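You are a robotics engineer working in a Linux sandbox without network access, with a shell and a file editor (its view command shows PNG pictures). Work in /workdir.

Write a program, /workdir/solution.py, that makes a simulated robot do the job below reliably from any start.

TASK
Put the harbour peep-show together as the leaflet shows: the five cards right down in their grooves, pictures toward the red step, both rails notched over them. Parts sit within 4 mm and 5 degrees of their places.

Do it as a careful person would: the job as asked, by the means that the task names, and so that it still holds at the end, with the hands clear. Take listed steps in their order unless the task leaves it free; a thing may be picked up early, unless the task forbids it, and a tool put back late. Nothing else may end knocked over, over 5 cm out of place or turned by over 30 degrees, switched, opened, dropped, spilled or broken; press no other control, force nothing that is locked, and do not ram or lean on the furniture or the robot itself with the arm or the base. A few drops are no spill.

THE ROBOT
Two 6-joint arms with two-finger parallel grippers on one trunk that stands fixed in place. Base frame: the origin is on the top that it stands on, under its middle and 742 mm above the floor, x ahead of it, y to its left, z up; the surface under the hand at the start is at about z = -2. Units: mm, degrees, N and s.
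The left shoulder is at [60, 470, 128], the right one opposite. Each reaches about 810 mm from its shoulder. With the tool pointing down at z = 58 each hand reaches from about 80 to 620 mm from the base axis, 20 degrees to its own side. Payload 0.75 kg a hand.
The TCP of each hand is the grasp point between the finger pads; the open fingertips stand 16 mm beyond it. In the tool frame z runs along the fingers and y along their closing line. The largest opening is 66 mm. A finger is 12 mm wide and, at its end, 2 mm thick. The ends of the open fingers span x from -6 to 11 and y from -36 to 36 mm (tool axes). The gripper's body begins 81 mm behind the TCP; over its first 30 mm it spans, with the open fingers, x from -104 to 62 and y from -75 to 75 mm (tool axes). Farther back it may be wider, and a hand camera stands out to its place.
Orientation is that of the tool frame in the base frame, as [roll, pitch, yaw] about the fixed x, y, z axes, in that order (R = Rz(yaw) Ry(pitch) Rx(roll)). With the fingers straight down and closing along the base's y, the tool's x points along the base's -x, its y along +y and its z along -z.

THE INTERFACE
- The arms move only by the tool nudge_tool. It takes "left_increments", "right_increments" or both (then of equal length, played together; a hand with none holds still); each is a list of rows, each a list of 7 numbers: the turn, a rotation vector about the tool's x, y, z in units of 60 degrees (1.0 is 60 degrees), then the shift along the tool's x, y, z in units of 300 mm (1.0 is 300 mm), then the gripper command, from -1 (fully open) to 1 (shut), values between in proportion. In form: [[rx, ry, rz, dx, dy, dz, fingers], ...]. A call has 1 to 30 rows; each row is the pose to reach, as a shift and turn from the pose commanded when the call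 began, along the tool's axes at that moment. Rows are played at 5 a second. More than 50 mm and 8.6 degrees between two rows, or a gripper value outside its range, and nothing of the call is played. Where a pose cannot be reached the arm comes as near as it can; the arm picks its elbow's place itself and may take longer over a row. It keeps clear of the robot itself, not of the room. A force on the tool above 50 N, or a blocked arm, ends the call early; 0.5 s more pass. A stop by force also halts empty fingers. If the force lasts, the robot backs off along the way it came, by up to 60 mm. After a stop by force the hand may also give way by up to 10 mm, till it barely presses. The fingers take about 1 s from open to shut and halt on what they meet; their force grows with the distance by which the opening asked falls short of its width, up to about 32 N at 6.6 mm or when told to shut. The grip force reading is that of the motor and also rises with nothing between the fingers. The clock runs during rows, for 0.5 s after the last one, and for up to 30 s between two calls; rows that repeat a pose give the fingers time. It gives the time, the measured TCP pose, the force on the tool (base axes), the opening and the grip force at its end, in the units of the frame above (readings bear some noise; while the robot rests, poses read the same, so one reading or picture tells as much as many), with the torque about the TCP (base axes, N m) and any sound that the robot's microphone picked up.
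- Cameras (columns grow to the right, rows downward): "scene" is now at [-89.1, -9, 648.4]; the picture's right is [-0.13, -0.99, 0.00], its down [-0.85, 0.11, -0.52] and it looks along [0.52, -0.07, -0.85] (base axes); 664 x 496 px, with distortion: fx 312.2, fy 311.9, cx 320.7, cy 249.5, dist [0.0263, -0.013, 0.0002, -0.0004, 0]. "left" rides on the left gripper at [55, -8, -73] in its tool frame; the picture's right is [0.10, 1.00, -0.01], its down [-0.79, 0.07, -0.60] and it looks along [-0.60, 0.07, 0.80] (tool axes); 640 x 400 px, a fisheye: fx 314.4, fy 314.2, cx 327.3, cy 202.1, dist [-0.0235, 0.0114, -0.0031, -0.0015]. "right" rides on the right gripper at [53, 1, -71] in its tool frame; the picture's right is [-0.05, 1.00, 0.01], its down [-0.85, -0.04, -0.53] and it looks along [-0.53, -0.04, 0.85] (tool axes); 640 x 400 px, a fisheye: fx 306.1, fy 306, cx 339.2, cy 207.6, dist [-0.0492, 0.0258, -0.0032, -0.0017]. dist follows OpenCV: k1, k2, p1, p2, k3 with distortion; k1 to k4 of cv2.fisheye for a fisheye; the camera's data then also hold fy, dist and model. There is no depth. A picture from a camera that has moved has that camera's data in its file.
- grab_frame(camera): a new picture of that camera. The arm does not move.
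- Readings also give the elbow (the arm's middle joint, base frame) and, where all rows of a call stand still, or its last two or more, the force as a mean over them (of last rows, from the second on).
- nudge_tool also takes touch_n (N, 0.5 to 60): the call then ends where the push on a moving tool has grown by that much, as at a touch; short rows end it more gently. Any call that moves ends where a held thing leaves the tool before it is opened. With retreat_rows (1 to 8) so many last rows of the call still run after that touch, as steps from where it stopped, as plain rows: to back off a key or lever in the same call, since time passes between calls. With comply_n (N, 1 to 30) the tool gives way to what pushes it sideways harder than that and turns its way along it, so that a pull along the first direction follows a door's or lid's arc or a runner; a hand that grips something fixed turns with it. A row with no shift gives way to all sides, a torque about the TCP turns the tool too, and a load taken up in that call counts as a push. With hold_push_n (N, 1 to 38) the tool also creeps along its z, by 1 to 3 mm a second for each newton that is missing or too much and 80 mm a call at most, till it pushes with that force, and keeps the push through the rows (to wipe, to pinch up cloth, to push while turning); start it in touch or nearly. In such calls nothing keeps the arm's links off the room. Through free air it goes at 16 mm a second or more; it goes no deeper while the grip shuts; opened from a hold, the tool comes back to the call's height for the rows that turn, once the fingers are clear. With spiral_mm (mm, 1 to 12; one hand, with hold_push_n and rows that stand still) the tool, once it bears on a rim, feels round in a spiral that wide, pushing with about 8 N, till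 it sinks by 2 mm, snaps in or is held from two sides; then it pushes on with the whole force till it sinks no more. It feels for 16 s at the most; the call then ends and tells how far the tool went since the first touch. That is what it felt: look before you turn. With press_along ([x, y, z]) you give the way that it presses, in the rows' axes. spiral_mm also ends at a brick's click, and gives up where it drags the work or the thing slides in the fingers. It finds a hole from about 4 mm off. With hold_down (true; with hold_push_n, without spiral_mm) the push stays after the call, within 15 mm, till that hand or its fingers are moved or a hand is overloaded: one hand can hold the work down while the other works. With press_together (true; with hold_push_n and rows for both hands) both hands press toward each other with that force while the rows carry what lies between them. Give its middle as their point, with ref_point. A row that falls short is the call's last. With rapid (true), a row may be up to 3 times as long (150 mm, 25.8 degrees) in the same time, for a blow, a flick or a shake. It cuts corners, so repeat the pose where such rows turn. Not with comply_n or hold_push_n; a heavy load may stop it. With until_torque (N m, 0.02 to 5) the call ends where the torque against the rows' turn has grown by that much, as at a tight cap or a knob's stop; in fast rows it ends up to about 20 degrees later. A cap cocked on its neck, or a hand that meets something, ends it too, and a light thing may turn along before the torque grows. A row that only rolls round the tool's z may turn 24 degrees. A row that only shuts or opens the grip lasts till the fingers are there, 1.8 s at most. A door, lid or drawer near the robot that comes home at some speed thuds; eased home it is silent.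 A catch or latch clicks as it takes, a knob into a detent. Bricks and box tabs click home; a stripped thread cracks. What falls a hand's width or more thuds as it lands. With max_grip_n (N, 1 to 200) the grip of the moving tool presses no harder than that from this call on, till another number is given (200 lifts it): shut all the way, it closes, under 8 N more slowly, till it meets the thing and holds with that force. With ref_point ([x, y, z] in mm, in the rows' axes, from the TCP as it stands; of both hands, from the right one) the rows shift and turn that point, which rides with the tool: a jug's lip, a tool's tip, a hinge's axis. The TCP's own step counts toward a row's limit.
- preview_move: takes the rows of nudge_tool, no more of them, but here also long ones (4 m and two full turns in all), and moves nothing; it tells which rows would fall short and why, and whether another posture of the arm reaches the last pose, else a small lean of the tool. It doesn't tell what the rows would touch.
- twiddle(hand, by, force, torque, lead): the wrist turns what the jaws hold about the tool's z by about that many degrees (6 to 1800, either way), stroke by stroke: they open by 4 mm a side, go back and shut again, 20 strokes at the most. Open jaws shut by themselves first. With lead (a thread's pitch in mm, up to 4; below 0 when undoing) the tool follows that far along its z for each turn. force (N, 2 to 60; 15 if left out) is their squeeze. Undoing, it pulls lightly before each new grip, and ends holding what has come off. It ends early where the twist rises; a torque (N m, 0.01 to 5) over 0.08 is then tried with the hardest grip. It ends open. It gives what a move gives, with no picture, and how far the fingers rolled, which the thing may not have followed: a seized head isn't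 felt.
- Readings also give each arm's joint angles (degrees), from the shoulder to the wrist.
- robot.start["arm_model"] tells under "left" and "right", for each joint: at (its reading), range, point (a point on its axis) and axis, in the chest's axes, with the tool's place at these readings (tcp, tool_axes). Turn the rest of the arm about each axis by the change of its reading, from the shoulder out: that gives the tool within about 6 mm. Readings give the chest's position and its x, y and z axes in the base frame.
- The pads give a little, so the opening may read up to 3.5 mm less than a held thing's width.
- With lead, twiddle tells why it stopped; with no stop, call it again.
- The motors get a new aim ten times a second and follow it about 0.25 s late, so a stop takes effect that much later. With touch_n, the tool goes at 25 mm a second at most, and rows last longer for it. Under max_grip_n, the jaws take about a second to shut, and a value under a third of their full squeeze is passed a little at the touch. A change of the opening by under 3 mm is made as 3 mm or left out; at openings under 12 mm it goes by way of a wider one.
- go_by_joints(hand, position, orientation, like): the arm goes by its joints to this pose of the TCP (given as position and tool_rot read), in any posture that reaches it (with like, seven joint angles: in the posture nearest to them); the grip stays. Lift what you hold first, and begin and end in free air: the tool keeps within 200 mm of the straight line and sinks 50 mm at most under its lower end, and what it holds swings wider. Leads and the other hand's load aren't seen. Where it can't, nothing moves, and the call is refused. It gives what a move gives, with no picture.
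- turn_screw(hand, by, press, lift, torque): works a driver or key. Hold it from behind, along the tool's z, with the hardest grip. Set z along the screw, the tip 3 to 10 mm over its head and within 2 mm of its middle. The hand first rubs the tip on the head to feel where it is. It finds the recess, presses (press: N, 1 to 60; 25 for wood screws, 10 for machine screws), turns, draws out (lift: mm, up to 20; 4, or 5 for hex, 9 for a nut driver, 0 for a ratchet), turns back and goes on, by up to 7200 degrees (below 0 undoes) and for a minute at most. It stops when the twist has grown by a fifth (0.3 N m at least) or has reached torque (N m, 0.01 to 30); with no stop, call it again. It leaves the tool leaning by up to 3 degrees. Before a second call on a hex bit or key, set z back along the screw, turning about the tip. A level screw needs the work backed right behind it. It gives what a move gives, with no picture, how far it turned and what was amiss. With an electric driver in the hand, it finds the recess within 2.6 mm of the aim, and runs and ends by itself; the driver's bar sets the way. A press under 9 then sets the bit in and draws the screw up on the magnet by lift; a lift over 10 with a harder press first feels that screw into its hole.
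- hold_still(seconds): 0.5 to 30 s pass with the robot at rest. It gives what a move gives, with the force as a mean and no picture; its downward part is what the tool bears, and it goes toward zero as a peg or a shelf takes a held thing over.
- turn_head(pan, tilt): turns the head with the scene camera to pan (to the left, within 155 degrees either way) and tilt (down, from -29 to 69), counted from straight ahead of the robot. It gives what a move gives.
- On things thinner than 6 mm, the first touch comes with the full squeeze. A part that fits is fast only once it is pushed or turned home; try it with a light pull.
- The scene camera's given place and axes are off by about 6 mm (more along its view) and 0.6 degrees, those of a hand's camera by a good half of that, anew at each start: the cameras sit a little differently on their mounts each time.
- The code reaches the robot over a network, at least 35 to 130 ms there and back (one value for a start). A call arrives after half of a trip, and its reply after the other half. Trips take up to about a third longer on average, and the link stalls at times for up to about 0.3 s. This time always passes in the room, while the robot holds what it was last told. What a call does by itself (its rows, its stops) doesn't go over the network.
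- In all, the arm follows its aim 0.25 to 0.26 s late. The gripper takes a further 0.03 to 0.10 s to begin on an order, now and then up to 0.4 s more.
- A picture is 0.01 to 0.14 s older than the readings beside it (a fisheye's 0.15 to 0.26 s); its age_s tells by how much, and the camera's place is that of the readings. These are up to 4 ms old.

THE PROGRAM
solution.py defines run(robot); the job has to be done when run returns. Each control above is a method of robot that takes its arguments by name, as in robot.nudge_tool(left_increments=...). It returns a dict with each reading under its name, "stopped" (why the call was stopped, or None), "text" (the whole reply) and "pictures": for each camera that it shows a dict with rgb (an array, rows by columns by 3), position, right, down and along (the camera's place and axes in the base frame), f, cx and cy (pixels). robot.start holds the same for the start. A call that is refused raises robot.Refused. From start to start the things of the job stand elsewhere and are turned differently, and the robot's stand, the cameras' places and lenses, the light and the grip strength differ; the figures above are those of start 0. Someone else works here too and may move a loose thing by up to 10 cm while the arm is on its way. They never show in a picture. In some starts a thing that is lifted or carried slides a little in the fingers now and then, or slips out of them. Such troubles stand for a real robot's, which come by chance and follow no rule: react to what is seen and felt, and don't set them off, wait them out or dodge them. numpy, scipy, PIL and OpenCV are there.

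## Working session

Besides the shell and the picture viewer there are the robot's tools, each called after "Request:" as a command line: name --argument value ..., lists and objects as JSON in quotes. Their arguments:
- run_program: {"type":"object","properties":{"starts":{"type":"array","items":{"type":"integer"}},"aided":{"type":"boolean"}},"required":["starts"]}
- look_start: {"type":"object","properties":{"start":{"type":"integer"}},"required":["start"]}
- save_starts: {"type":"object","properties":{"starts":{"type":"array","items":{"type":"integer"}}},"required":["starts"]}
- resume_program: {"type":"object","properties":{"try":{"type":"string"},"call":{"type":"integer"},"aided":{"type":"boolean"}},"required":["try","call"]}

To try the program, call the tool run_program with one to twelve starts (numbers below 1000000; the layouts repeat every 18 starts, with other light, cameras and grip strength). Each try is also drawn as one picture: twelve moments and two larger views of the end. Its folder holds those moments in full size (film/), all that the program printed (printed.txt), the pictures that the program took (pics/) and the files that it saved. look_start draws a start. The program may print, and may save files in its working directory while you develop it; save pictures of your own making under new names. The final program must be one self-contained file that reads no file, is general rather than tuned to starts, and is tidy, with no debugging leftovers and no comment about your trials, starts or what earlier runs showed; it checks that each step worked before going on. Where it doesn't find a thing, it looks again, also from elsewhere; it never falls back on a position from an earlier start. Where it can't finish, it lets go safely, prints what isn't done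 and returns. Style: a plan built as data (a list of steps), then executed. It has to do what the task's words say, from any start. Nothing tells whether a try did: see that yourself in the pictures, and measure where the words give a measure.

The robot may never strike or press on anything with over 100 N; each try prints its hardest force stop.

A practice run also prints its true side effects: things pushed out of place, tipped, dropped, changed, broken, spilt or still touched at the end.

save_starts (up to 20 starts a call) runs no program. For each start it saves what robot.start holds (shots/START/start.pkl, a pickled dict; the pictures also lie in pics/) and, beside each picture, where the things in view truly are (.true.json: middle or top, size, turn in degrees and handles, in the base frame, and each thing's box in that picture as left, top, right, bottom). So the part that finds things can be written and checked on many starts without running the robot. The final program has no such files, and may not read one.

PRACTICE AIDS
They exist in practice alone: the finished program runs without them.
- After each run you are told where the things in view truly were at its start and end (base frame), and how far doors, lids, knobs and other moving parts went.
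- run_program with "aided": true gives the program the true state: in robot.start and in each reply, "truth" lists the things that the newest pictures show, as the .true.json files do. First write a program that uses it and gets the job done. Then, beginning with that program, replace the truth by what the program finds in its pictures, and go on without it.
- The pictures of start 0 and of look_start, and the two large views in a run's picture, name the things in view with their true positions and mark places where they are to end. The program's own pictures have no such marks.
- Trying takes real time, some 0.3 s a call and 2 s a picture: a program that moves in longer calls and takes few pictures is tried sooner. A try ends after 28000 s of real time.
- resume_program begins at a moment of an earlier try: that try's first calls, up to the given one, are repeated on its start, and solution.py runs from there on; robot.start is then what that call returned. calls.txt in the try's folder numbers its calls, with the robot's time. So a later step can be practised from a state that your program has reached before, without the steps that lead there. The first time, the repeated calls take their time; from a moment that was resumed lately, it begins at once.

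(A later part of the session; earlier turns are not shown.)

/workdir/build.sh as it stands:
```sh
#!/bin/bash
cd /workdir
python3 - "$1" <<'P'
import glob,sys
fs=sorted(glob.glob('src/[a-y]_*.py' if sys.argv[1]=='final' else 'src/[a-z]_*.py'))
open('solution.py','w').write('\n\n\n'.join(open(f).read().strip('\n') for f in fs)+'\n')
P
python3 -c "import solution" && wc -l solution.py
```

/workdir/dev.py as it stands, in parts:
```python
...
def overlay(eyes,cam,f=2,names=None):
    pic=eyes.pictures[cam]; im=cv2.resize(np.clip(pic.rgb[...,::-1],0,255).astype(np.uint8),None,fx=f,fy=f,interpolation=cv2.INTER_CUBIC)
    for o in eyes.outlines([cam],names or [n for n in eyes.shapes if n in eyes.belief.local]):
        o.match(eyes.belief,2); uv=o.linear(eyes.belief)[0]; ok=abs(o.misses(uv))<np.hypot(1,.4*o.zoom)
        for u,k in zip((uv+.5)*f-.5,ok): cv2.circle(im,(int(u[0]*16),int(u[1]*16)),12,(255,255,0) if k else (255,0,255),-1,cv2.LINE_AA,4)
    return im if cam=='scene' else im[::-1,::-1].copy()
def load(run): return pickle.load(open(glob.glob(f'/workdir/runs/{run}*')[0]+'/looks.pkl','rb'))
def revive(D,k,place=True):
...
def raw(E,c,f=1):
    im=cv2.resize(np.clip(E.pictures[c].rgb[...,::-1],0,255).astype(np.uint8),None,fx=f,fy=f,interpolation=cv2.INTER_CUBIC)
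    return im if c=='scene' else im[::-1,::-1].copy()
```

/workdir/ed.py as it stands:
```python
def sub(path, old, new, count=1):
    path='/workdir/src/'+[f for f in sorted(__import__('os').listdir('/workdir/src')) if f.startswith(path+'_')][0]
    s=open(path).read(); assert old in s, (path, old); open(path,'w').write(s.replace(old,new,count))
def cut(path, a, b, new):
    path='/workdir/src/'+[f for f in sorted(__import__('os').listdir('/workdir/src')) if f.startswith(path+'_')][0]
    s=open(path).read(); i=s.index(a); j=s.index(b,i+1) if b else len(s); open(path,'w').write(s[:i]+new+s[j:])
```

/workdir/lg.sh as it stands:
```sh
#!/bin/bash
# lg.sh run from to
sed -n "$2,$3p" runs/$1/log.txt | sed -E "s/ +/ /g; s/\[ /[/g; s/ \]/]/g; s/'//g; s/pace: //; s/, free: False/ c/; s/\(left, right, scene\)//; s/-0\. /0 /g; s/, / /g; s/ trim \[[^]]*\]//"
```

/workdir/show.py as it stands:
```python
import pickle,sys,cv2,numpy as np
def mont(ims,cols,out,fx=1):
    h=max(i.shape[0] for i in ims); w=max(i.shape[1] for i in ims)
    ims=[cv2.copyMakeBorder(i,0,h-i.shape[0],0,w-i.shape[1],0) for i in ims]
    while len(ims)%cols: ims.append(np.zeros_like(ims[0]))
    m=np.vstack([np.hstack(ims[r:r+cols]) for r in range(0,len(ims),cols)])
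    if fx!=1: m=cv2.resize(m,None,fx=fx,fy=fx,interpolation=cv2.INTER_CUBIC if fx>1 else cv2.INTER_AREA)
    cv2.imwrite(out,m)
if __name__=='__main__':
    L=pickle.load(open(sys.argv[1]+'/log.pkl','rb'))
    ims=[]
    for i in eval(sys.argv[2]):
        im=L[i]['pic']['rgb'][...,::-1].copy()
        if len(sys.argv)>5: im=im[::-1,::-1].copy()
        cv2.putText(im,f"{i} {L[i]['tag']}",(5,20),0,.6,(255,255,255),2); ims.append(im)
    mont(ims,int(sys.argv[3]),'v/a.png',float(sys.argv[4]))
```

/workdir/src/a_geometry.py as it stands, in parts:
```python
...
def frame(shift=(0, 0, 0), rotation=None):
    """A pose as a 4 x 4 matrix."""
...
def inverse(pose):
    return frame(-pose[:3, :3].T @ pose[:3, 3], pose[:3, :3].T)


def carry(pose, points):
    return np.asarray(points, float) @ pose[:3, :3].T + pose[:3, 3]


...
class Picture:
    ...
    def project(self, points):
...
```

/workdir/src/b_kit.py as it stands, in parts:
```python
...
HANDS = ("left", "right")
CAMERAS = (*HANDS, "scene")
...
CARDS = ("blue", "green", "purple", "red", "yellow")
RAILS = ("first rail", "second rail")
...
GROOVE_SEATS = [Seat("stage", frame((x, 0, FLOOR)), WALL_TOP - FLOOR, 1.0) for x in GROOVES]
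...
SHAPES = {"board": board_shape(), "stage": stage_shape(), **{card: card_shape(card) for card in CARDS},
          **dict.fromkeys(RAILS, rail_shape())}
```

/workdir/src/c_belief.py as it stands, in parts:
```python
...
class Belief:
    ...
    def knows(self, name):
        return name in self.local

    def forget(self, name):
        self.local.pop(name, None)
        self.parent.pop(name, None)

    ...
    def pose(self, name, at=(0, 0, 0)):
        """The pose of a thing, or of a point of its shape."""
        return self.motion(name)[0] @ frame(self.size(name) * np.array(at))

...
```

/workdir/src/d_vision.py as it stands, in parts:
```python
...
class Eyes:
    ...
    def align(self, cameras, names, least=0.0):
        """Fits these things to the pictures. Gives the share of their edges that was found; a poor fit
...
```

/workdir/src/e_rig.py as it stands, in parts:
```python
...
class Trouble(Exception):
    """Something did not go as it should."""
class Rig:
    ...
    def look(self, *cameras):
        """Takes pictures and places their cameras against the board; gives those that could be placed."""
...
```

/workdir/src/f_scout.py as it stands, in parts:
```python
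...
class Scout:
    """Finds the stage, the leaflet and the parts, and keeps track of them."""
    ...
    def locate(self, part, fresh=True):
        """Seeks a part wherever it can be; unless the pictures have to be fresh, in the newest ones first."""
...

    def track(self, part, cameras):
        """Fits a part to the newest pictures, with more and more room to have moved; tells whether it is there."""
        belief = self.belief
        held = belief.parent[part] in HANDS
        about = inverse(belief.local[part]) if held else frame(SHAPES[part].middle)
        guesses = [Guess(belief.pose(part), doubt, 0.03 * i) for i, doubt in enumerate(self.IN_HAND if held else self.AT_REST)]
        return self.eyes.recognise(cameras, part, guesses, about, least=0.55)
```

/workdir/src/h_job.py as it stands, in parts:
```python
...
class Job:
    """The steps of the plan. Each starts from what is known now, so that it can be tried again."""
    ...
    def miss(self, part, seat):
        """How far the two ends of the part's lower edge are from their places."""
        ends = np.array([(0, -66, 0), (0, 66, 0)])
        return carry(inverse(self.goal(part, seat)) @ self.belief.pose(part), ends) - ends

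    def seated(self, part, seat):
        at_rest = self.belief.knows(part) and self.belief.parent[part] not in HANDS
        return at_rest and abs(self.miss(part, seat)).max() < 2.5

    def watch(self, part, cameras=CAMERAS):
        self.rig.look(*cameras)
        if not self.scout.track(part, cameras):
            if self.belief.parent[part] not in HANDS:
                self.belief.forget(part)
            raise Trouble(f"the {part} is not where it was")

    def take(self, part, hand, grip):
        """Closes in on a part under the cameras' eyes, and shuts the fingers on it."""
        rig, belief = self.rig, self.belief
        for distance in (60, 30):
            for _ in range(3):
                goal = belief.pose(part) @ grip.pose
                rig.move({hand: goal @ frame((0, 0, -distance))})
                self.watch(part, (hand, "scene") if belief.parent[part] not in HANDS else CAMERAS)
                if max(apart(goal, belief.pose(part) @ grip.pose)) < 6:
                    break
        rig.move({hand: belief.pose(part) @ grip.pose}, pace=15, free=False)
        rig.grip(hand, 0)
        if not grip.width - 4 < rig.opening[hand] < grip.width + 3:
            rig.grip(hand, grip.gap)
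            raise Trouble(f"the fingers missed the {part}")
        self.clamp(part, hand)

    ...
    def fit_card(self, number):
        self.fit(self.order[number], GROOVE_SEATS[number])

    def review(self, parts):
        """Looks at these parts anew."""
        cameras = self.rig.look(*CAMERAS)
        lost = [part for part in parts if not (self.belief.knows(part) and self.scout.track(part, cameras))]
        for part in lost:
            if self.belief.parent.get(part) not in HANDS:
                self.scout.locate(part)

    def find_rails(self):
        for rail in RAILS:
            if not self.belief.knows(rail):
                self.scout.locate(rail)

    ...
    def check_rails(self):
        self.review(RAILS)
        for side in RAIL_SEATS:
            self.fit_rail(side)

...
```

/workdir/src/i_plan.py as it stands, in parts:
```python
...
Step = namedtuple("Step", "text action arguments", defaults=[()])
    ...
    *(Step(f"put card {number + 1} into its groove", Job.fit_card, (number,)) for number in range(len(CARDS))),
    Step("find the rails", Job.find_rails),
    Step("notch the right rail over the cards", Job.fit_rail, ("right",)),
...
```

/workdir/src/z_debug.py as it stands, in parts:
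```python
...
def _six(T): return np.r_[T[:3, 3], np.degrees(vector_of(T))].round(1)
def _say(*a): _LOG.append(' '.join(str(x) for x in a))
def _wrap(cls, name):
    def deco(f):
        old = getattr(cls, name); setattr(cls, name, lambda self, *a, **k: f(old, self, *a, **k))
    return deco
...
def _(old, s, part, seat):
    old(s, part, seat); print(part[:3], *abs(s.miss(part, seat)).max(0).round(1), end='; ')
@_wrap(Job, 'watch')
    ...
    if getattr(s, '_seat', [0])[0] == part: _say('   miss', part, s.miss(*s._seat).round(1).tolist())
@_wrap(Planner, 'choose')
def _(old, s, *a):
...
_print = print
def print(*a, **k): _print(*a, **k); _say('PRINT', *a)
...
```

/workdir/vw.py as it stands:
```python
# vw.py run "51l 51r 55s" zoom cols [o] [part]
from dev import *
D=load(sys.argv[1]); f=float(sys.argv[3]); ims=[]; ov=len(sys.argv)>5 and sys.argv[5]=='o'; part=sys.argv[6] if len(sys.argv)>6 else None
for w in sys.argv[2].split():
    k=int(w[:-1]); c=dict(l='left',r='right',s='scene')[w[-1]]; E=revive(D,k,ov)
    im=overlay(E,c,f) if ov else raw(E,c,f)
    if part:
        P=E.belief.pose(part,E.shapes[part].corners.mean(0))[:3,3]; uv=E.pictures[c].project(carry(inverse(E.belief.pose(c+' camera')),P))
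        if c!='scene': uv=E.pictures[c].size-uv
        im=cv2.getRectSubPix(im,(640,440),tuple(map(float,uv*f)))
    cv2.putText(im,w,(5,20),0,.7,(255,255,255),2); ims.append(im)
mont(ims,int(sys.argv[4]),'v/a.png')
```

```bash
cd /workdir && cat > v2.py <<'E'
# v2.py run "34r 35r" zoom cols  x y z (stage coords) [o]
from dev import *
D=load(sys.argv[1]); f=float(sys.argv[3]); ims=[]; ov=len(sys.argv)>6
for w in sys.argv[2].split():
  k=int(w[:-1]); c=dict(l='left',r='right',s='scene')[w[-1]]; E=revive(D,k,True)
  for p in sys.argv[5].split(';'):
    im=overlay(E,c,f) if ov else raw(E,c,f)
    P=E.belief.pose('stage',tuple(map(float,p.split())))[:3,3]; uv=E.pictures[c].project(carry(inverse(E.belief.pose(c+' camera')),P))
    if c!='scene': uv=E.pictures[c].size-uv
    im=cv2.getRectSubPix(im,(400,320),tuple(map(float,uv*f)))
    cv2.putText(im,w+' '+p,(5,20),0,.6,(255,255,255),2); ims.append(im)
mont(ims,int(sys.argv[4]),'v/a.png')
E
python3 v2.py 012_start30 "35r 35l 40r" 7 2 "6 -72 46;6 72 46"
```

```text
(no output)
```

View /workdir/v/a.png

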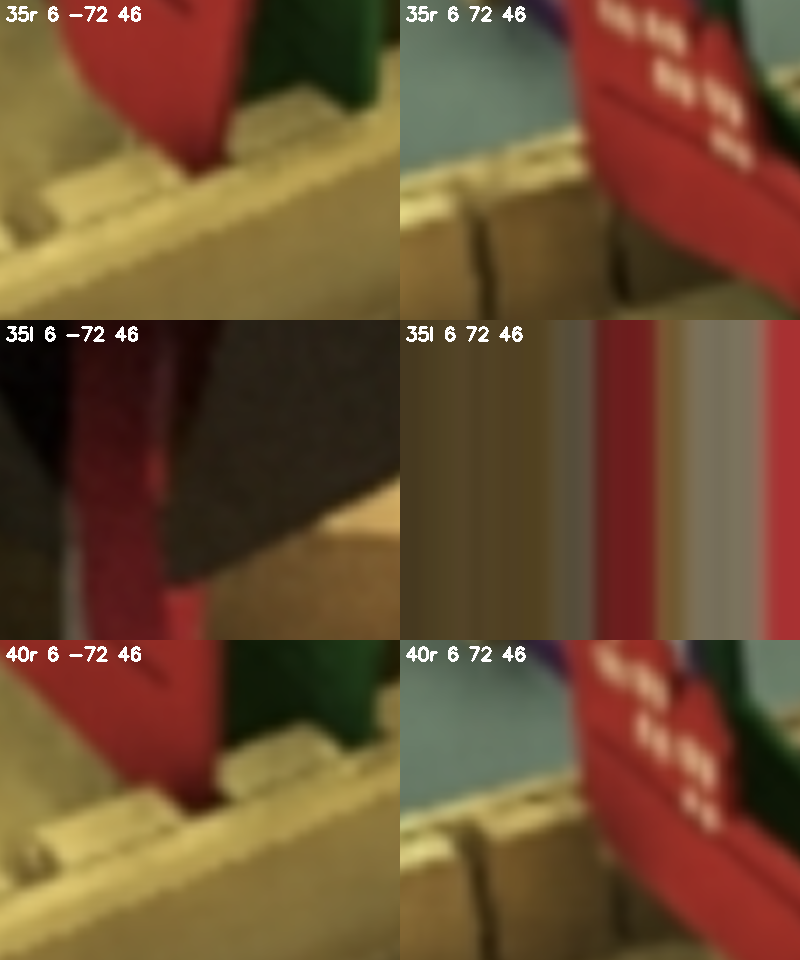

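```bash
cd /workdir && python3 - <<'E'
from ed import *
sub('z','''@_wrap(Planner, 'choose')''','''@_wrap(Scout, 'track')
def _(old, s, part, cams):
    a = s.belief.local[part] @ frame(SHAPES[part].middle); r = old(s, part, cams); d = _six(inverse(a) @ s.belief.local[part] @ frame(SHAPES[part].middle))
    if abs(d).max() > 3: _say('SHIFT', len(_LOOKS) - 1, part, s.belief.parent[part], d)
    return r
@_wrap(Planner, 'choose')''')
E
cat > f9.py <<'E'
import re,glob,sys,numpy as np
num=lambda s:[float(x) for x in re.findall(r'-?\d+\.?\d*',s)]
for f in sorted(glob.glob(f'runs/{sys.argv[1]}*/log.txt')):
    grp=[];look=None;on=False
    for l in open(f):
        if l.startswith('CHOOSE'): on=True
        if l.startswith('PRINT'): on=False
        if l.startswith('   al'): grp.append((l[6:9],num(l)))
        else:
            if grp and on:
                b=max(range(len(grp)),key=lambda i:grp[i][1][0]-.03*i); v=grp[b][1]
                if max(map(abs,v[1:]))>3 or v[0]<.68: print(f[9:-8],look,grp[b][0],b,v)
            grp=[]
            if 'LOOK' in l: look=l.split()[1]
E
python3 f9.py 012; grep -c CHOOSE runs/012*/log.txt
```

```text
start21 39 blu 0 [0.94, -1.9, 0.0, -4.5, 0.0, 1.1, -0.1]
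start29 47 pur 0 [0.89, 4.9, 1.6, 0.3, 1.3, -1.9, -0.6]
start29 48 pur 0 [0.91, -3.4, 0.9, 0.9, -0.6, 1.7, 0.3]
start30 11 yel 0 [0.96, -0.4, 0.4, -4.9, 0.8, 0.3, -0.1]
start30 45 blu 0 [0.91, 5.4, 0.0, 0.2, 0.4, -2.0, 0.4]
start31 13 yel 0 [0.97, 0.1, -0.4, -3.8, 0.0, -0.1, -0.0]
start31 14 yel 0 [0.93, -0.3, 5.3, -1.8, 3.0, 0.3, -0.1]
start31 15 yel 0 [0.96, 0.1, 0.0, -7.0, -0.1, -0.0, 0.0]
start31 72 fir 0 [0.82, -0.0, -2.3, -4.1, -4.7, 0.0, 0.5]
start34 17 yel 1 [0.7, -3.8, -1.0, 0.6, -0.8, 2.4, -0.8]
start34 21 gre 1 [0.88, 3.5, 1.6, 0.3, 1.3, -2.1, -0.0]
start34 48 pur 2 [0.93, -3.3, -1.7, -1.4, -0.9, 1.7, 0.1]
start36 79 sec 0 [0.75, -0.0, 3.2, 0.0, 0.1, -0.3, 0.1]
start37 61 fir 0 [0.99, -0.3, -0.0, -1.0, 3.3, 0.5, -0.0]
start37 62 fir 0 [0.75, -0.1, 1.0, -3.4, 4.4, 0.0, -0.1]
runs/012_start21/log.txt:7
runs/012_start27/log.txt:7
runs/012_start29/log.txt:7
runs/012_start30/log.txt:7
runs/012_start31/log.txt:7
runs/012_start32/log.txt:7
runs/012_start34/log.txt:7
runs/012_start35/log.txt:7
runs/012_start36/log.txt:7
runs/012_start37/log.txt:7
```

```bash
cd /workdir && for r in runs/012*; do echo ${r:9} $(grep "CHOOSE.*rail" $r/log.txt | sed -E 's/.*\[ *([-0-9.]+) +([-0-9.]+) [^[]*$/\1 \2;/'); done; ls runs/012_start21; head -c 600 runs/012_start21/calls.txt
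```

```text
start21 281.9 -302.7; 133.7 -271.3;
start27 207.3 -237.9; 79. -189.8;
start29 242.9 -216.4; 123. -253.7;
start30 228.4 -256.8; 131.7 -266.;
start31 258.1 -255.5; 125.8 -192.3;
start32 198.5 -275.1; 84.5 -276.1;
start34 160.7 -173.9; 243.2 -198.5;
start35 283.6 -249.7; 174.6 -241.7;
start36 247.9 -231.; 143.9 -235.4;
start37 206.5 -204.5; 108. -239.9;
calls.txt
film
film.png
log.txt
looks.pkl
pics
printed.txt
solution.py
1 1.4 s turn_head
2 1.5 s grab_frame
3 1.7 s grab_frame
4 1.9 s grab_frame
5 2.0 s grab_frame
6 7.6 s nudge_tool
7 7.8 s grab_frame
8 7.9 s grab_frame
9 8.1 s grab_frame
10 9.2 s grab_frame
11 9.3 s grab_frame
12 9.5 s grab_frame
13 11.2 s grab_frame
14 11.6 s grab_frame
15 11.7 s grab_frame
16 16.0 s nudge_tool
17 16.2 s grab_frame
18 18.3 s nudge_tool
19 18.5 s grab_frame
20 20.4 s nudge_tool
21 20.5 s grab_frame
22 24.2 s nudge_tool
23 24.4 s grab_frame
24 26.5 s nudge_tool
25 26.6 s grab_frame
26 30.6 s nudge_tool
27 34.0 s nudge_tool
28 35.2 s nudge_tool
29 35.4 s grab_frame
30 35.5 s gra
```

```bash
cd /workdir && cat > t14.py <<'E'
from dev import *
class R: pass
for r in sorted(glob.glob(f'runs/{sys.argv[1]}*')):
    D=load(r[5:]); k=next(i for i,l in enumerate(D['looks']) if 'first rail' in l['belief']['local'])-1
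    E=revive(D,k); rig=R(); rig.belief=E.belief; rig.eyes=E; S=Scout(rig); J=Job.__new__(Job); J.belief=E.belief; out=r[9:]
    for c,seat in zip(('yellow','green','red','blue','purple'),GROOVE_SEATS):
        ok=S.track(c,CAMERAS); out+=f' | {E.align(CAMERAS,[c]):.2f} {abs(J.miss(c,seat)).max(0).round(1)}'
    print(out)
E
python3 t14.py 012
```

```text
start21 | 0.81 [1.6 0.6 1.2] | 0.83 [0.4 0.1 0.5] | 0.73 [0.9 0.7 0.4] | 0.83 [0.2 0.3 0.8] | 0.92 [0.1 0.4 0.9]
start27 | 0.77 [2.2 0.  1.4] | 0.84 [0.4 0.7 0.4] | 0.77 [0.5 0.5 0.2] | 0.82 [0.3 0.1 0.8] | 0.85 [0.1 0.6 0.5]
start29 | 0.82 [2.9 1.  1. ] | 0.82 [1.  0.3 0.6] | 0.78 [1.  0.1 0.5] | 0.80 [0.4 1.1 0.7] | 0.90 [0.4 0.3 1. ]
start30 | 0.86 [1.2 0.7 0.8] | 0.84 [1.  0.7 0.6] | 0.85 [0.4 0.2 0.5] | 0.82 [0.3 0.2 0.8] | 0.84 [0.3 0.3 0.8]
start31 | 0.85 [1.5 0.1 1.8] | 0.83 [0.6 0.4 0.6] | 0.76 [0.1 0.2 0.4] | 0.90 [0.2 0.1 0.6] | 0.84 [0.4 0.2 0.4]
start32 | 0.76 [1.8 0.1 1.3] | 0.84 [0.4 0.3 0.7] | 0.85 [0.6 0.5 0.4] | 0.85 [0.6 0.5 0.9] | 0.84 [0.3 0.  0.8]
start34 | 0.79 [1.4 0.6 1.2] | 0.86 [1.1 0.7 0.6] | 0.80 [1.  0.1 0.4] | 0.87 [0.5 0.2 0.7] | 0.89 [0.3 0.9 0.6]
start35 | 0.88 [0.5 0.8 1.1] | 0.89 [0.6 0.3 0.7] | 0.83 [0.4 1.  0.5] | 0.86 [0.3 0.1 0.9] | 0.86 [0.2 0.9 0.5]
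start36 | 0.81 [0.9 0.6 1. ] | 0.86 [0.4 0.7 0.4] | 0.86 [0.2 0.4 0.4] | 0.87 [0.6 0.2 0.4] | 0.89 [0.4 0.5 0.6]
start37 | 0.85 [0.9 0.2 1.2] | 0.82 [0.5 0.  0.8] | 0.79 [0.3 0.4 0.8] | 0.87 [0.3 0.1 0.7] | 0.88 [0.3 0.4 0.7]
```

```bash
cd /workdir && python3 - <<'E'
from ed import *
sub('h','abs(self.miss(part, seat)).max() < 2.5','(abs(self.miss(part, seat)) < (4, 4, 3)).all()')
cut('h','    def watch(','    def take(','''    def lose(self, part, why):
        if self.belief.parent[part] not in HANDS:
            self.belief.forget(part)
        raise Trouble(why)

    def watch(self, part, cameras=CAMERAS):
        self.rig.look(*cameras)
        if not self.scout.track(part, cameras):
            self.lose(part, f"the {part} is not where it was")

''')
sub('h','''            raise Trouble(f"the fingers missed the {part}")''','''            self.lose(part, f"the fingers missed the {part}")''')
cut('h','    def review(','    def find_rails(','''    def check_cards(self):
        self.scout.review(CARDS)
        for number in range(len(CARDS)):
            self.fit_card(number)

''')
sub('h','self.review(RAILS)','self.scout.review(RAILS)')
sub('f','''    def track(self, part, cameras):''','''    def review(self, parts):
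        """Looks at these parts anew, and seeks those that are gone."""
        belief, cameras = self.belief, self.rig.look(*CAMERAS)
        for part in [part for part in parts if not (belief.knows(part) and self.track(part, cameras))]:
            if belief.parent.get(part) not in HANDS:
                self.locate(part)

    def track(self, part, cameras):''')
sub('i','''    Step("find the rails"''','''    Step("check that all cards still sit", Job.check_cards),
    Step("find the rails"''')
sub('z',"old(s, part, seat); print(part[:3], *abs(s.miss(part, seat)).max(0).round(1), end='; ')","old(s, part, seat); _say('PRINT', part[:3], *abs(s.miss(part, seat)).max(0).round(1))")
sub('z',"_say('SHIFT', len(_LOOKS) - 1, part, s.belief.parent[part], d)","_say('SHIFT', len(_LOOKS) - 1, part, s.belief.parent[part], d); _print(f'[{part[:3]} {abs(d).max():.0f}]', end='')")
E
./build.sh
```

```text
1540 solution.py
```

Request:
run_program --starts '[38,40,41,42,43,44,46,51,54,55,56,57]'

```text
start 38: the program ran to its end; ended at 435 s after 410 calls; force stops 0; side effects: none; picture: runs/013_start38/film.png
truly, at the start (base frame, mm): yellow sky card middle [399.0, -297.0, 66.0], turned -95.0 degrees; green hills card middle [242.0, 135.0, 57.0], turned -95.0 degrees; red houses card middle [435.0, 128.0, 60.0], turned -95.0 degrees; blue boat card middle [294.0, -278.0, 62.0], turned -95.0 degrees; purple curtain card middle [335.0, 110.0, 66.0], turned -95.0 degrees; notched rail middle [210.0, -298.0, 24.0], turned 13.0 degrees; notched rail middle [90.0, -206.0, 11.0], turned -59.0 degrees; peep-show board middle [320.0, -82.0, 16.0], turned -95.0 degrees; grooved stage middle [261.0, -77.0, 34.0], turned -95.0 degrees; peep-show leaflet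 middle [589.0, -105.0, 131.0], turned -95.0 degrees; round brush middle [782.0, -233.0, 239.0], turned 20.0 degrees
truly, at the end (base frame, mm): yellow sky card middle [321.0, -81.0, 77.0], turned -95.0 degrees; green hills card middle [294.0, -77.0, 68.0], turned -95.0 degrees; red houses card middle [267.0, -75.0, 71.0], turned -95.0 degrees; blue boat card middle [240.0, -75.0, 73.0], turned -95.0 degrees; purple curtain card middle [213.0, -72.0, 77.0], turned -95.0 degrees; notched rail middle [263.0, -127.0, 129.0], turned 85.0 degrees; notched rail middle [271.0, -27.0, 129.0], turned -95.0 degrees; grooved stage middle [261.0, -77.0, 34.0], turned -95.0 degrees; peep-show board middle [320.0, -82.0, 16.0], turned -95.0 degrees
Could not find the cards: the yellow is not in sight.
The peep-show is together.
cpu 117 looks 91

start 40: the program ran to its end; ended at 417 s after 375 calls; force stops 0; side effects: none; picture: runs/013_start40/film.png
truly, at the start (base frame, mm): yellow sky card middle [403.0, -248.0, 61.0], turned -96.0 degrees; green hills card middle [258.0, 170.0, 52.0], turned -96.0 degrees; red houses card middle [443.0, 160.0, 55.0], turned -96.0 degrees; blue boat card middle [302.0, -229.0, 57.0], turned -96.0 degrees; purple curtain card middle [347.0, 145.0, 61.0], turned -96.0 degrees; notched rail middle [240.0, -246.0, 21.0], turned -19.0 degrees; notched rail middle [130.0, -208.0, 16.0], turned 47.0 degrees; grooved stage middle [274.0, -35.0, 30.0], turned -96.0 degrees; peep-show board middle [330.0, -40.0, 13.0], turned -96.0 degrees; peep-show leaflet middle [598.0, -59.0, 128.0], turned -93.0 degrees; round brush middle [739.0, -211.0, 237.0], turned -12.0 degrees
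truly, at the end (base frame, mm): yellow sky card middle [331.0, -39.0, 72.0], turned -96.0 degrees; green hills card middle [305.0, -34.0, 63.0], turned -96.0 degrees; red houses card middle [280.0, -32.0, 66.0], turned -95.0 degrees; blue boat card middle [254.0, -31.0, 68.0], turned -96.0 degrees; purple curtain card middle [228.0, -29.0, 72.0], turned -96.0 degrees; notched rail middle [275.0, -82.0, 121.0], turned 84.0 degrees; notched rail middle [284.0, 14.0, 121.0], turned 84.0 degrees; grooved stage middle [274.0, -34.0, 30.0], turned -96.0 degrees; peep-show board middle [330.0, -40.0, 13.0], turned -96.0 degrees
The peep-show is together.
cpu 105 looks 80

start 41: the program ran to its end; ended at 407 s after 371 calls; force stops 0; side effects: none; picture: runs/013_start41/film.png
truly, at the start (base frame, mm): yellow sky card middle [406.0, -220.0, 58.0], turned -85.0 degrees; green hills card middle [175.0, 182.0, 50.0], turned -85.0 degrees; red houses card middle [368.0, 208.0, 52.0], turned -85.0 degrees; blue boat card middle [299.0, -220.0, 55.0], turned -85.0 degrees; purple curtain card middle [272.0, 173.0, 58.0], turned -85.0 degrees; notched rail middle [238.0, -252.0, 17.0], turned -6.0 degrees; notched rail middle [178.0, -209.0, 17.0], turned 29.0 degrees; grooved stage middle [231.0, -26.0, 27.0], turned -85.0 degrees; peep-show board middle [290.0, -20.0, 9.0], turned -85.0 degrees; peep-show leaflet middle [568.0, -20.0, 123.0], turned -85.0 degrees; round brush middle [735.0, -194.0, 251.0], turned -51.0 degrees; round brush middle [749.0, -139.0, 243.0], turned -51.0 degrees
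truly, at the end (base frame, mm): yellow sky card middle [291.0, -20.0, 70.0], turned -85.0 degrees; green hills card middle [264.0, -20.0, 61.0], turned -85.0 degrees; red houses card middle [237.0, -23.0, 64.0], turned -85.0 degrees; blue boat card middle [210.0, -28.0, 66.0], turned -85.0 degrees; purple curtain card middle [183.0, -30.0, 70.0], turned -85.0 degrees; notched rail middle [242.0, -75.0, 122.0], turned -84.0 degrees; notched rail middle [232.0, 26.0, 122.0], turned -85.0 degrees; grooved stage middle [231.0, -26.0, 27.0], turned -85.0 degrees; peep-show board middle [290.0, -20.0, 9.0], turned -85.0 degrees
The peep-show is together.
cpu 100 looks 79

start 42: the program ran to its end; ended at 437 s after 399 calls; force stops 0; side effects: none; picture: runs/013_start42/film.png
truly, at the start (base frame, mm): yellow sky card middle [450.0, -251.0, 61.0], turned -92.0 degrees; green hills card middle [274.0, 159.0, 52.0], turned -92.0 degrees; red houses card middle [461.0, 162.0, 55.0], turned -92.0 degrees; blue boat card middle [347.0, -239.0, 57.0], turned -92.0 degrees; purple curtain card middle [369.0, 140.0, 61.0], turned -92.0 degrees; notched rail middle [296.0, -237.0, 21.0], turned 177.0 degrees; notched rail middle [181.0, -208.0, 9.0], turned -2.0 degrees; grooved stage middle [305.0, -46.0, 30.0], turned -92.0 degrees; peep-show board middle [362.0, -47.0, 13.0], turned -92.0 degrees; peep-show leaflet middle [632.0, -55.0, 128.0], turned -92.0 degrees
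truly, at the end (base frame, mm): yellow sky card middle [363.0, -47.0, 72.0], turned -91.0 degrees; green hills card middle [337.0, -44.0, 64.0], turned -91.0 degrees; red houses card middle [311.0, -44.0, 66.0], turned -91.0 degrees; blue boat card middle [285.0, -45.0, 68.0], turned -91.0 degrees; purple curtain card middle [259.0, -44.0, 72.0], turned -91.0 degrees; notched rail middle [310.0, -94.0, 122.0], turned -91.0 degrees; notched rail middle [312.0, 3.0, 122.0], turned -91.0 degrees; grooved stage middle [305.0, -46.0, 30.0], turned -91.0 degrees; peep-show board middle [362.0, -47.0, 13.0], turned -92.0 degrees
[gre 5][blu 4][sec 4]The peep-show is together.
cpu 99 looks 84

start 43: the program ran to its end; ended at 419 s after 362 calls; force stops 0; side effects: none; picture: runs/013_start43/film.png
truly, at the start (base frame, mm): yellow sky card middle [457.0, -233.0, 63.0], turned -84.0 degrees; green hills card middle [233.0, 147.0, 55.0], turned -84.0 degrees; red houses card middle [416.0, 174.0, 57.0], turned -84.0 degrees; blue boat card middle [355.0, -234.0, 59.0], turned -84.0 degrees; purple curtain card middle [326.0, 140.0, 63.0], turned -84.0 degrees; notched rail middle [302.0, -238.0, 24.0], turned -167.0 degrees; notched rail middle [218.0, -254.0, 24.0], turned -40.0 degrees; grooved stage middle [289.0, -50.0, 33.0], turned -84.0 degrees; peep-show board middle [345.0, -44.0, 16.0], turned -84.0 degrees; peep-show leaflet middle [612.0, 64.0, 131.0], turned -84.0 degrees
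truly, at the end (base frame, mm): yellow sky card middle [346.0, -44.0, 74.0], turned -84.0 degrees; green hills card middle [320.0, -45.0, 66.0], turned -84.0 degrees; red houses card middle [295.0, -48.0, 68.0], turned -84.0 degrees; blue boat card middle [269.0, -52.0, 71.0], turned -84.0 degrees; purple curtain card middle [244.0, -55.0, 74.0], turned -84.0 degrees; notched rail middle [290.0, -2.0, 124.0], turned 96.0 degrees; notched rail middle [300.0, -97.0, 124.0], turned -84.0 degrees; grooved stage middle [289.0, -50.0, 33.0], turned -84.0 degrees; peep-show board middle [345.0, -44.0, 16.0], turned -84.0 degrees; peep-show leaflet middle [612.0, 64.0, 131.0], turned -84.0 degrees
[gre 4]The peep-show is together.
cpu 101 looks 78

start 44: the program ran to its end; ended at 433 s after 408 calls; force stops 0; side effects: none; picture: runs/013_start44/film.png
truly, at the start (base frame, mm): yellow sky card middle [392.0, -283.0, 60.0], turned -96.0 degrees; green hills card middle [248.0, 139.0, 52.0], turned -96.0 degrees; red houses card middle [435.0, 128.0, 54.0], turned -96.0 degrees; blue boat card middle [291.0, -263.0, 57.0], turned -96.0 degrees; purple curtain card middle [338.0, 113.0, 60.0], turned -96.0 degrees; notched rail middle [235.0, -259.0, 20.0], turned 176.0 degrees; notched rail middle [130.0, -275.0, 17.0], turned -116.0 degrees; grooved stage middle [263.0, -67.0, 30.0], turned -96.0 degrees; peep-show board middle [320.0, -73.0, 12.0], turned -96.0 degrees; peep-show leaflet middle [589.0, -69.0, 127.0], turned -97.0 degrees; round brush middle [770.0, -294.0, 244.0], turned 15.0 degrees
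truly, at the end (base frame, mm): yellow sky card middle [320.0, -74.0, 71.0], turned -96.0 degrees; green hills card middle [295.0, -69.0, 63.0], turned -96.0 degrees; red houses card middle [269.0, -67.0, 66.0], turned -96.0 degrees; blue boat card middle [242.0, -66.0, 68.0], turned -96.0 degrees; purple curtain card middle [216.0, -63.0, 71.0], turned -96.0 degrees; notched rail middle [263.0, -117.0, 121.0], turned 84.0 degrees; notched rail middle [274.0, -20.0, 121.0], turned -96.0 degrees; grooved stage middle [263.0, -68.0, 30.0], turned -96.0 degrees; peep-show board middle [320.0, -73.0, 12.0], turned -96.0 degrees; peep-show leaflet middle [589.0, -69.0, 127.0], turned -97.0 degrees
The peep-show is together.
cpu 109 looks 86

start 46: the program ran to its end; ended at 410 s after 377 calls; force stops 0; side effects: none; picture: runs/013_start46/film.png
truly, at the start (base frame, mm): yellow sky card middle [393.0, -278.0, 66.0], turned -96.0 degrees; green hills card middle [244.0, 146.0, 57.0], turned -95.0 degrees; red houses card middle [432.0, 137.0, 60.0], turned -95.0 degrees; blue boat card middle [290.0, -258.0, 62.0], turned -95.0 degrees; purple curtain card middle [338.0, 121.0, 66.0], turned -96.0 degrees; notched rail middle [225.0, -273.0, 26.0], turned -165.0 degrees; notched rail middle [99.0, -236.0, 19.0], turned -125.0 degrees; grooved stage middle [261.0, -61.0, 35.0], turned -96.0 degrees; peep-show board middle [318.0, -67.0, 18.0], turned -96.0 degrees; peep-show leaflet middle [590.0, -69.0, 132.0], turned -97.0 degrees; round brush middle [787.0, -218.0, 250.0], turned 3.0 degrees
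truly, at the end (base frame, mm): yellow sky card middle [319.0, -67.0, 77.0], turned -96.0 degrees; green hills card middle [293.0, -63.0, 69.0], turned -95.0 degrees; red houses card middle [266.0, -60.0, 72.0], turned -95.0 degrees; blue boat card middle [240.0, -60.0, 74.0], turned -96.0 degrees; purple curtain card middle [214.0, -57.0, 77.0], turned -96.0 degrees; notched rail middle [261.0, -111.0, 128.0], turned -95.0 degrees; notched rail middle [271.0, -13.0, 128.0], turned -96.0 degrees; grooved stage middle [261.0, -61.0, 35.0], turned -96.0 degrees; peep-show board middle [318.0, -67.0, 18.0], turned -96.0 degrees; peep-show leaflet middle [590.0, -69.0, 132.0], turned -97.0 degrees
[sec 19][sec 17]The peep-show is together.
cpu 104 looks 81

start 51: the program ran to its end; ended at 431 s after 370 calls; force stops 0; side effects: none; picture: runs/013_start51/film.png
truly, at the start (base frame, mm): yellow sky card middle [427.0, -243.0, 61.0], turned -91.0 degrees; green hills card middle [250.0, 164.0, 53.0], turned -91.0 degrees; red houses card middle [436.0, 168.0, 56.0], turned -91.0 degrees; blue boat card middle [324.0, -231.0, 58.0], turned -91.0 degrees; purple curtain card middle [343.0, 145.0, 61.0], turned -91.0 degrees; notched rail middle [279.0, -230.0, 22.0], turned 170.0 degrees; notched rail middle [178.0, -244.0, 20.0], turned 143.0 degrees; grooved stage middle [281.0, -39.0, 31.0], turned -91.0 degrees; peep-show board middle [338.0, -41.0, 14.0], turned -91.0 degrees; peep-show leaflet middle [612.0, -60.0, 129.0], turned -93.0 degrees
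truly, at the end (base frame, mm): yellow sky card middle [339.0, -42.0, 73.0], turned -92.0 degrees; green hills card middle [313.0, -39.0, 64.0], turned -92.0 degrees; red houses card middle [287.0, -39.0, 67.0], turned -92.0 degrees; blue boat card middle [261.0, -40.0, 69.0], turned -92.0 degrees; purple curtain card middle [235.0, -39.0, 73.0], turned -92.0 degrees; notched rail middle [286.0, -89.0, 122.0], turned 88.0 degrees; notched rail middle [288.0, 8.0, 122.0], turned -91.0 degrees; grooved stage middle [281.0, -40.0, 31.0], turned -92.0 degrees; peep-show board middle [338.0, -41.0, 14.0], turned -91.0 degrees
The peep-show is together.
cpu 103 looks 79

start 54: the program ran to its end; ended at 453 s after 374 calls; force stops 0; side effects: none; picture: runs/013_start54/film.png
truly, at the start (base frame, mm): yellow sky card middle [402.0, -212.0, 65.0], turned -85.0 degrees; green hills card middle [175.0, 179.0, 56.0], turned -85.0 degrees; red houses card middle [363.0, 206.0, 59.0], turned -85.0 degrees; blue boat card middle [297.0, -212.0, 61.0], turned -85.0 degrees; purple curtain card middle [270.0, 171.0, 65.0], turned -85.0 degrees; notched rail middle [248.0, -230.0, 24.0], turned -19.0 degrees; notched rail middle [142.0, -235.0, 22.0], turned -117.0 degrees; grooved stage middle [231.0, -23.0, 34.0], turned -85.0 degrees; peep-show board middle [289.0, -18.0, 16.0], turned -85.0 degrees; peep-show leaflet middle [558.0, 6.0, 131.0], turned -87.0 degrees; sap green pigment jar middle [735.0, 184.0, 190.0], turned 107.0 degrees; round brush middle [753.0, -101.0, 246.0], turned 48.0 degrees
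truly, at the end (base frame, mm): yellow sky card middle [290.0, -18.0, 76.0], turned -84.0 degrees; green hills card middle [263.0, -18.0, 68.0], turned -85.0 degrees; red houses card middle [237.0, -21.0, 70.0], turned -85.0 degrees; blue boat card middle [210.0, -26.0, 73.0], turned -85.0 degrees; purple curtain card middle [184.0, -28.0, 76.0], turned -85.0 degrees; notched rail middle [242.0, -72.0, 127.0], turned 95.0 degrees; notched rail middle [232.0, 26.0, 127.0], turned -85.0 degrees; grooved stage middle [231.0, -24.0, 34.0], turned -85.0 degrees; peep-show board middle [289.0, -18.0, 16.0], turned -85.0 degrees
[gre 5]The peep-show is together.
cpu 107 looks 79

start 55: the program ran to its end; ended at 393 s after 364 calls; force stops 0; side effects: none; picture: runs/013_start55/film.png
truly, at the start (base frame, mm): yellow sky card middle [409.0, -236.0, 63.0], turned -89.0 degrees; green hills card middle [208.0, 174.0, 55.0], turned -89.0 degrees; red houses card middle [399.0, 187.0, 57.0], turned -89.0 degrees; blue boat card middle [303.0, -229.0, 59.0], turned -89.0 degrees; purple curtain card middle [303.0, 159.0, 63.0], turned -89.0 degrees; notched rail middle [206.0, -202.0, 22.0], turned 144.0 degrees; notched rail middle [108.0, -237.0, 9.0], turned -38.0 degrees; grooved stage middle [250.0, -34.0, 32.0], turned -89.0 degrees; peep-show board middle [308.0, -32.0, 14.0], turned -89.0 degrees; peep-show leaflet middle [576.0, -51.0, 129.0], turned -89.0 degrees
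truly, at the end (base frame, mm): yellow sky card middle [309.0, -32.0, 75.0], turned -89.0 degrees; green hills card middle [282.0, -30.0, 66.0], turned -89.0 degrees; red houses card middle [256.0, -31.0, 69.0], turned -89.0 degrees; blue boat card middle [229.0, -34.0, 71.0], turned -89.0 degrees; purple curtain card middle [202.0, -34.0, 75.0], turned -89.0 degrees; notched rail middle [257.0, -83.0, 126.0], turned -89.0 degrees; notched rail middle [254.0, 17.0, 126.0], turned 91.0 degrees; grooved stage middle [250.0, -33.0, 32.0], turned -89.0 degrees; peep-show board middle [308.0, -32.0, 14.0], turned -89.0 degrees
The peep-show is together.
cpu 101 looks 78

start 56: the program ran to its end; ended at 434 s after 381 calls; force stops 0; side effects: none; picture: runs/013_start56/film.png
truly, at the start (base frame, mm): yellow sky card middle [399.0, -297.0, 66.0], turned -95.0 degrees; green hills card middle [242.0, 135.0, 57.0], turned -95.0 degrees; red houses card middle [435.0, 128.0, 60.0], turned -95.0 degrees; blue boat card middle [294.0, -278.0, 62.0], turned -95.0 degrees; purple curtain card middle [335.0, 110.0, 66.0], turned -95.0 degrees; notched rail middle [210.0, -298.0, 24.0], turned 13.0 degrees; notched rail middle [90.0, -206.0, 11.0], turned -59.0 degrees; grooved stage middle [261.0, -77.0, 34.0], turned -95.0 degrees; peep-show board middle [320.0, -82.0, 16.0], turned -95.0 degrees; peep-show leaflet middle [589.0, -105.0, 131.0], turned -95.0 degrees
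truly, at the end (base frame, mm): yellow sky card middle [321.0, -81.0, 77.0], turned -94.0 degrees; green hills card middle [294.0, -76.0, 68.0], turned -95.0 degrees; red houses card middle [267.0, -75.0, 71.0], turned -94.0 degrees; blue boat card middle [240.0, -75.0, 73.0], turned -94.0 degrees; purple curtain card middle [213.0, -73.0, 77.0], turned -94.0 degrees; notched rail middle [263.0, -126.0, 129.0], turned -94.0 degrees; notched rail middle [271.0, -26.0, 129.0], turned -94.0 degrees; grooved stage middle [261.0, -77.0, 34.0], turned -94.0 degrees; peep-show board middle [320.0, -82.0, 16.0], turned -95.0 degrees
The peep-show is together.
cpu 105 looks 82

start 57: the program ran to its end; ended at 411 s after 383 calls; force stops 0; side effects: none; picture: runs/013_start57/film.png
truly, at the start (base frame, mm): yellow sky card middle [450.0, -294.0, 67.0], turned -91.0 degrees; green hills card middle [262.0, 126.0, 58.0], turned -91.0 degrees; red houses card middle [455.0, 133.0, 61.0], turned -91.0 degrees; blue boat card middle [344.0, -283.0, 63.0], turned -91.0 degrees; purple curtain card middle [360.0, 108.0, 67.0], turned -91.0 degrees; notched rail middle [282.0, -304.0, 25.0], turned -179.0 degrees; notched rail middle [133.0, -273.0, 12.0], turned -59.0 degrees; grooved stage middle [297.0, -84.0, 35.0], turned -91.0 degrees; peep-show board middle [356.0, -85.0, 17.0], turned -91.0 degrees; peep-show leaflet middle [626.0, -88.0, 131.0], turned -91.0 degrees
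truly, at the end (base frame, mm): yellow sky card middle [357.0, -85.0, 78.0], turned -91.0 degrees; green hills card middle [330.0, -82.0, 69.0], turned -91.0 degrees; red houses card middle [303.0, -82.0, 72.0], turned -91.0 degrees; blue boat card middle [276.0, -83.0, 74.0], turned -91.0 degrees; purple curtain card middle [249.0, -83.0, 78.0], turned -91.0 degrees; notched rail middle [302.0, -134.0, 130.0], turned 89.0 degrees; notched rail middle [303.0, -33.0, 130.0], turned 89.0 degrees; grooved stage middle [297.0, -84.0, 35.0], turned -91.0 degrees; peep-show board middle [356.0, -85.0, 17.0], turned -91.0 degrees
[gre 3]The peep-show is together.
cpu 104 looks 81
```

```bash
cd /workdir && n=$(grep -n "Could not" runs/013_start38/log.txt | cut -d: -f1); ./lg.sh 013_start38 1 $((n+22)) | grep -v "^ mv" | awk '/ al /{printf "%s %s; ", substr($2,1,3), $3; next}{print substr($0,1,100)}'; grep "al yellow" runs/013_start38/log.txt | awk '{printf $3" "}'; echo; n=$(grep -n "SHIFT" runs/013_start46/log.txt | head -1 | cut -d: -f1); ./lg.sh 013_start46 $((n-14)) $((n+24)) | grep -v "^ al" | cut -c1-110
```

```text
 LOOK 0  | l:l 1.00 0.9 | r:r 1.00 3.6 | s:s 0.72 4.7
 LOOK 1  | l:l 1.00 0.0 | r:r 1.00 0.0 | l:s 0.69 5.0 | r:s 0.69 10.5 | s:s 0.72 0.1
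 LOOK 2  | l:l 1.00 0.0 | r:r 1.00 0.0 | l:s 0.69 0.1 | r:s 0.67 0.1 | s:s 0.72 0.0
blu 0.90; gre 0.90; pur 0.77; red 0.08; red 0.08; red 0.13; red 0.10; red 0.14; red 0.12;  LOOK 3  | l:l 1.00 0.0 | r:r 1.00 0.0 | l:s 0.79 0.1 | r:s 0.76 0.1 | s:s 0.75 0.1
red 0.09; red 0.12; red 0.15; red 0.10; red 0.14; red 0.13;  LOOK 4  | l:l 0.99 0.0 | r:r 0.95 0.0 | l:s 0.79 2.0 | r:s 0.80 5.8 | s:s 0.78 0.0
red 0.03; red 0.96; yel 0.07; yel 0.07; yel 0.06; yel 0.07; yel 0.08; yel 0.21;  LOOK 5  | l:l 1.00 0.0 | r:r 0.94 0.0 | l:s 0.73 1.6 | r:s 0.79 0.1 | s:s 0.80 0.3
yel 0.04; yel 0.10; yel 0.13; yel 0.07; yel 0.10; yel 0.09;  LOOK 6  | l:l 0.99 0.0 | r:r 0.92 0.0 | l:s 0.83 1.5 | r:s 0.80 0.5 | s:s 0.81 0.1
yel 0.03; yel 0.09; yel 0.11; yel 0.10; yel 0.17; yel 0.09;  LOOK 7  | l:l 1.00 0.0 | r:r 1.00 0.0 | l:s 0.91 0.7 | r:s 0.77 2.0 | s:s 0.82 0.1
yel 0.04; yel 0.14; yel 0.09; yel 0.06; yel 0.14; yel 0.06;  LOOK 8  | l:l 1.00 0.0 | r:r 0.98 0.0 | l:s 0.83 1.0 | r:s 0.80 1.8 | s:s 0.82 0.0
yel 0.05; yel 0.11; yel 0.04; yel 0.07; yel 0.09; yel 0.02;  LOOK 9  | l:l 0.97 0.0 | r:r 1.00 0.0 | l:s 0.85 1.3 | r:s 0.90 2.8 | s:s 0.81 0.1
yel 0.10; yel 0.10; yel 0.16; yel 0.07; yel 0.20; yel 0.11; PRINT Could not find the cards: the yellow is not in sight.
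 LOOK 10  | l:l 0.94 0.0 | r:r 1.00 0.0 | l:s 0.77 1.4 | r:s 0.78 1.1 | s:s 0.78 0.1
 LOOK 11  | l:l 0.94 0.0 | r:r 1.00 0.0 | l:s 0.79 0.0 | r:s 0.78 0.0 | s:s 0.77 0.1
blu 0.92; gre 0.88; pur 0.83; red 0.08; red 0.13; red 0.15; red 0.12; red 0.10; red 0.15;  LOOK 12  | l:l 0.94 0.0 | r:r 1.00 0.0 | l:s 0.78 0.0 | r:s 0.74 0.0 | s:s 0.75 0.1
red 0.05; red 0.12; red 0.12; red 0.12; red 0.12; red 0.08; 0.07 0.07 0.06 0.07 0.08 0.21 0.04 0.10 0.13 0.07 0.10 0.09 0.03 0.09 0.11 0.10 0.17 0.09 0.04 0.14 0.09 0.06 0.14 0.06 0.05 0.11 0.04 0.07 0.09 0.02 0.10 0.10 0.16 0.07 0.20 0.11 0.05 0.11 0.91 0.93 0.93 0.83 0.82 0.82 0.92 0.96 0.96 0.90 0.76 0.77 0.75 0.76 0.77 0.75 0.75 0.68 0.83 0.80 0.74 
CHOOSE second rail right [0. -16.6 26.2 127.3 127.3 -0.] [11.3 41. 0. 3.] [103.8 -237.1 6.6 4.7 -6.2 -124.9]
 mv t350 r [82. -224. 185.] err [0.2 0.2 -4.8] [-0.9 -0.3 -0.8] F [0.0 -4.3 -1.6] o 40.5 
 mv t350 l [206. 184. 191.] err [-0.9 0.8 2.] [-0.5 -0.1 -0.1] F [2.3 -4.3 1.0] o 66.0 
 mv t352 r [82. -224. 90.] err [2. 0.9 0.3] [-0.6 -0.1 -0.2] F [-0.6 0.3 3.3] o 40.5 
 LOOK 68 (right scene) | r:r 1.00 0.0 | r:s 0.87 0.7 | s:s 0.84 0.3
 mv t354 r [85. -222. 61.] err [1.6 -0.3 -0.4] [0.2 -0.1 0.] F [-0.8 0.7 2.5] o 40.5 
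 LOOK 69 (right scene) | r:r 1.00 0.0 | r:s 0.94 0.6 | s:s 0.85 0.2
SHIFT 69 second rail board [0. -14.5 6.3 18.7 1.5 -1.5]
 mv t357 r [63. -207. 56.] err [0.5 -0.5 -0.9] [-0.3 -0.2 -0.] F [0.6 -4.6 -0.2] o 40.5 
 LOOK 70 (right scene) | r:r 1.00 0.0 | r:s 0.81 0.9 | s:s 0.83 0.2
SHIFT 70 second rail board [0.1 11.9 -9.3 -17. 1.2 1.3]
 mv t360 r [83. -223. 61.] err [0. 0.3 2.7] [0.7 -0.2 -0.1] F [-0.2 4.0 -1.0] o 40.5 
 LOOK 71 (right scene) | r:r 1.00 0.0 | r:s 0.90 0.6 | s:s 0.84 0.2
 mv t362 r [86. -225. 32.] err [0.2 -1.2 -1.9] [-0.3 0.1 0.3] F [-0.1 -1.7 1.8] o 40.5 {15 c}
 grip right 0 -> 10.5 22.1 [0.2 0 0.1 0 0 0.1]
 mv t366 r [87. -226. 70.] err [0.9 0.6 0.4] [0.1 0. 0.1] F [0.7 -0.1 -3.7] o 10.5 {20 c}
 mv t368 r [88. -226. 191.] err [-2.7 -2.6 0.9] [0.4 0.5 0.8] F [0.2 0.9 -3.0] o 10.5 
 LOOK 72 (right scene) | r:s 0.75 0.5 | s:s 0.83 0.1
INSERT second rail
 mv t372 r [259. -12. 184.] err [1.6 2.4 -7.6] [-0.8 0.5 -0.] F [-4.2 -8.4 -3.8] o 10.5 
 mv t372 l [207. 184. 191.] err [0.8 0.9 -5.5] [0.8 0.6 0.2] F [-2.1 3.6 -1.7] o 66.0 
 LOOK 73  | l:l 1.00 0.0 | l:s 0.84 0.7 | r:s 0.90 0.6 | s:s 0.83 0.0
 miss second rail [[-1.8 1.2 38.7] [-1.6 1.1 35.2]]
```

```bash
cd /workdir && n=$(grep -n "SHIFT" runs/013_start46/log.txt | head -1 | cut -d: -f1); ./lg.sh 013_start46 $((n-12)) $((n+16)) | grep "^ al\|LOOK" | cut -c1-70; python3 vw.py 013_start38 "2s 2l 2r 6r" 0.9 2 n
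```

```text
 LOOK 68 (right scene) | r:r 1.00 0.0 | r:s 0.87 0.7 | s:s 0.84 0.3
 al second rail 0.87 [0.3 -0.6 0.1 0.1 -1.6 -0.2]
 al second rail 0.91 [0.4 -0.8 0. 0.5 -3.1 -0.]
 al second rail 0.95 [0.4 -0.8 -0.1 0.3 -2.9 -0.]
 LOOK 69 (right scene) | r:r 1.00 0.0 | r:s 0.94 0.6 | s:s 0.85 0.2
 al second rail 0.48 [0 -0.9 0.4 1.5 0.1 -1.8]
 al second rail 0.45 [0.4 -7. -1.5 7. -0.3 -2.5]
 al second rail 0.43 [0.4 -8.4 -5.2 4.1 0.1 -2.6]
 al second rail 0.67 [-0.3 -10.2 7. 18.7 1.5 -1.5]
 LOOK 70 (right scene) | r:r 1.00 0.0 | r:s 0.81 0.9 | s:s 0.83 0.2
 al second rail 0.70 [-1. 7.1 -3.7 -7.6 1.4 1.9]
 al second rail 0.87 [-0.5 7.9 -7.8 -11.3 1.5 1.5]
 al second rail 0.81 [-0.7 8.4 -6.3 -7.6 1.4 1.7]
 al second rail 0.94 [-0.2 7.9 -8.7 -17. 1.2 1.3]
 LOOK 71 (right scene) | r:r 1.00 0.0 | r:s 0.90 0.6 | s:s 0.84 0.2
 al second rail 0.94 [0.5 -0.2 0 0.3 -1.2 -0.2]
 LOOK 72 (right scene) | r:s 0.75 0.5 | s:s 0.83 0.1
 al second rail 0.93 [-0.1 0.4 -0.2 -0.9 0.1 0.]
```

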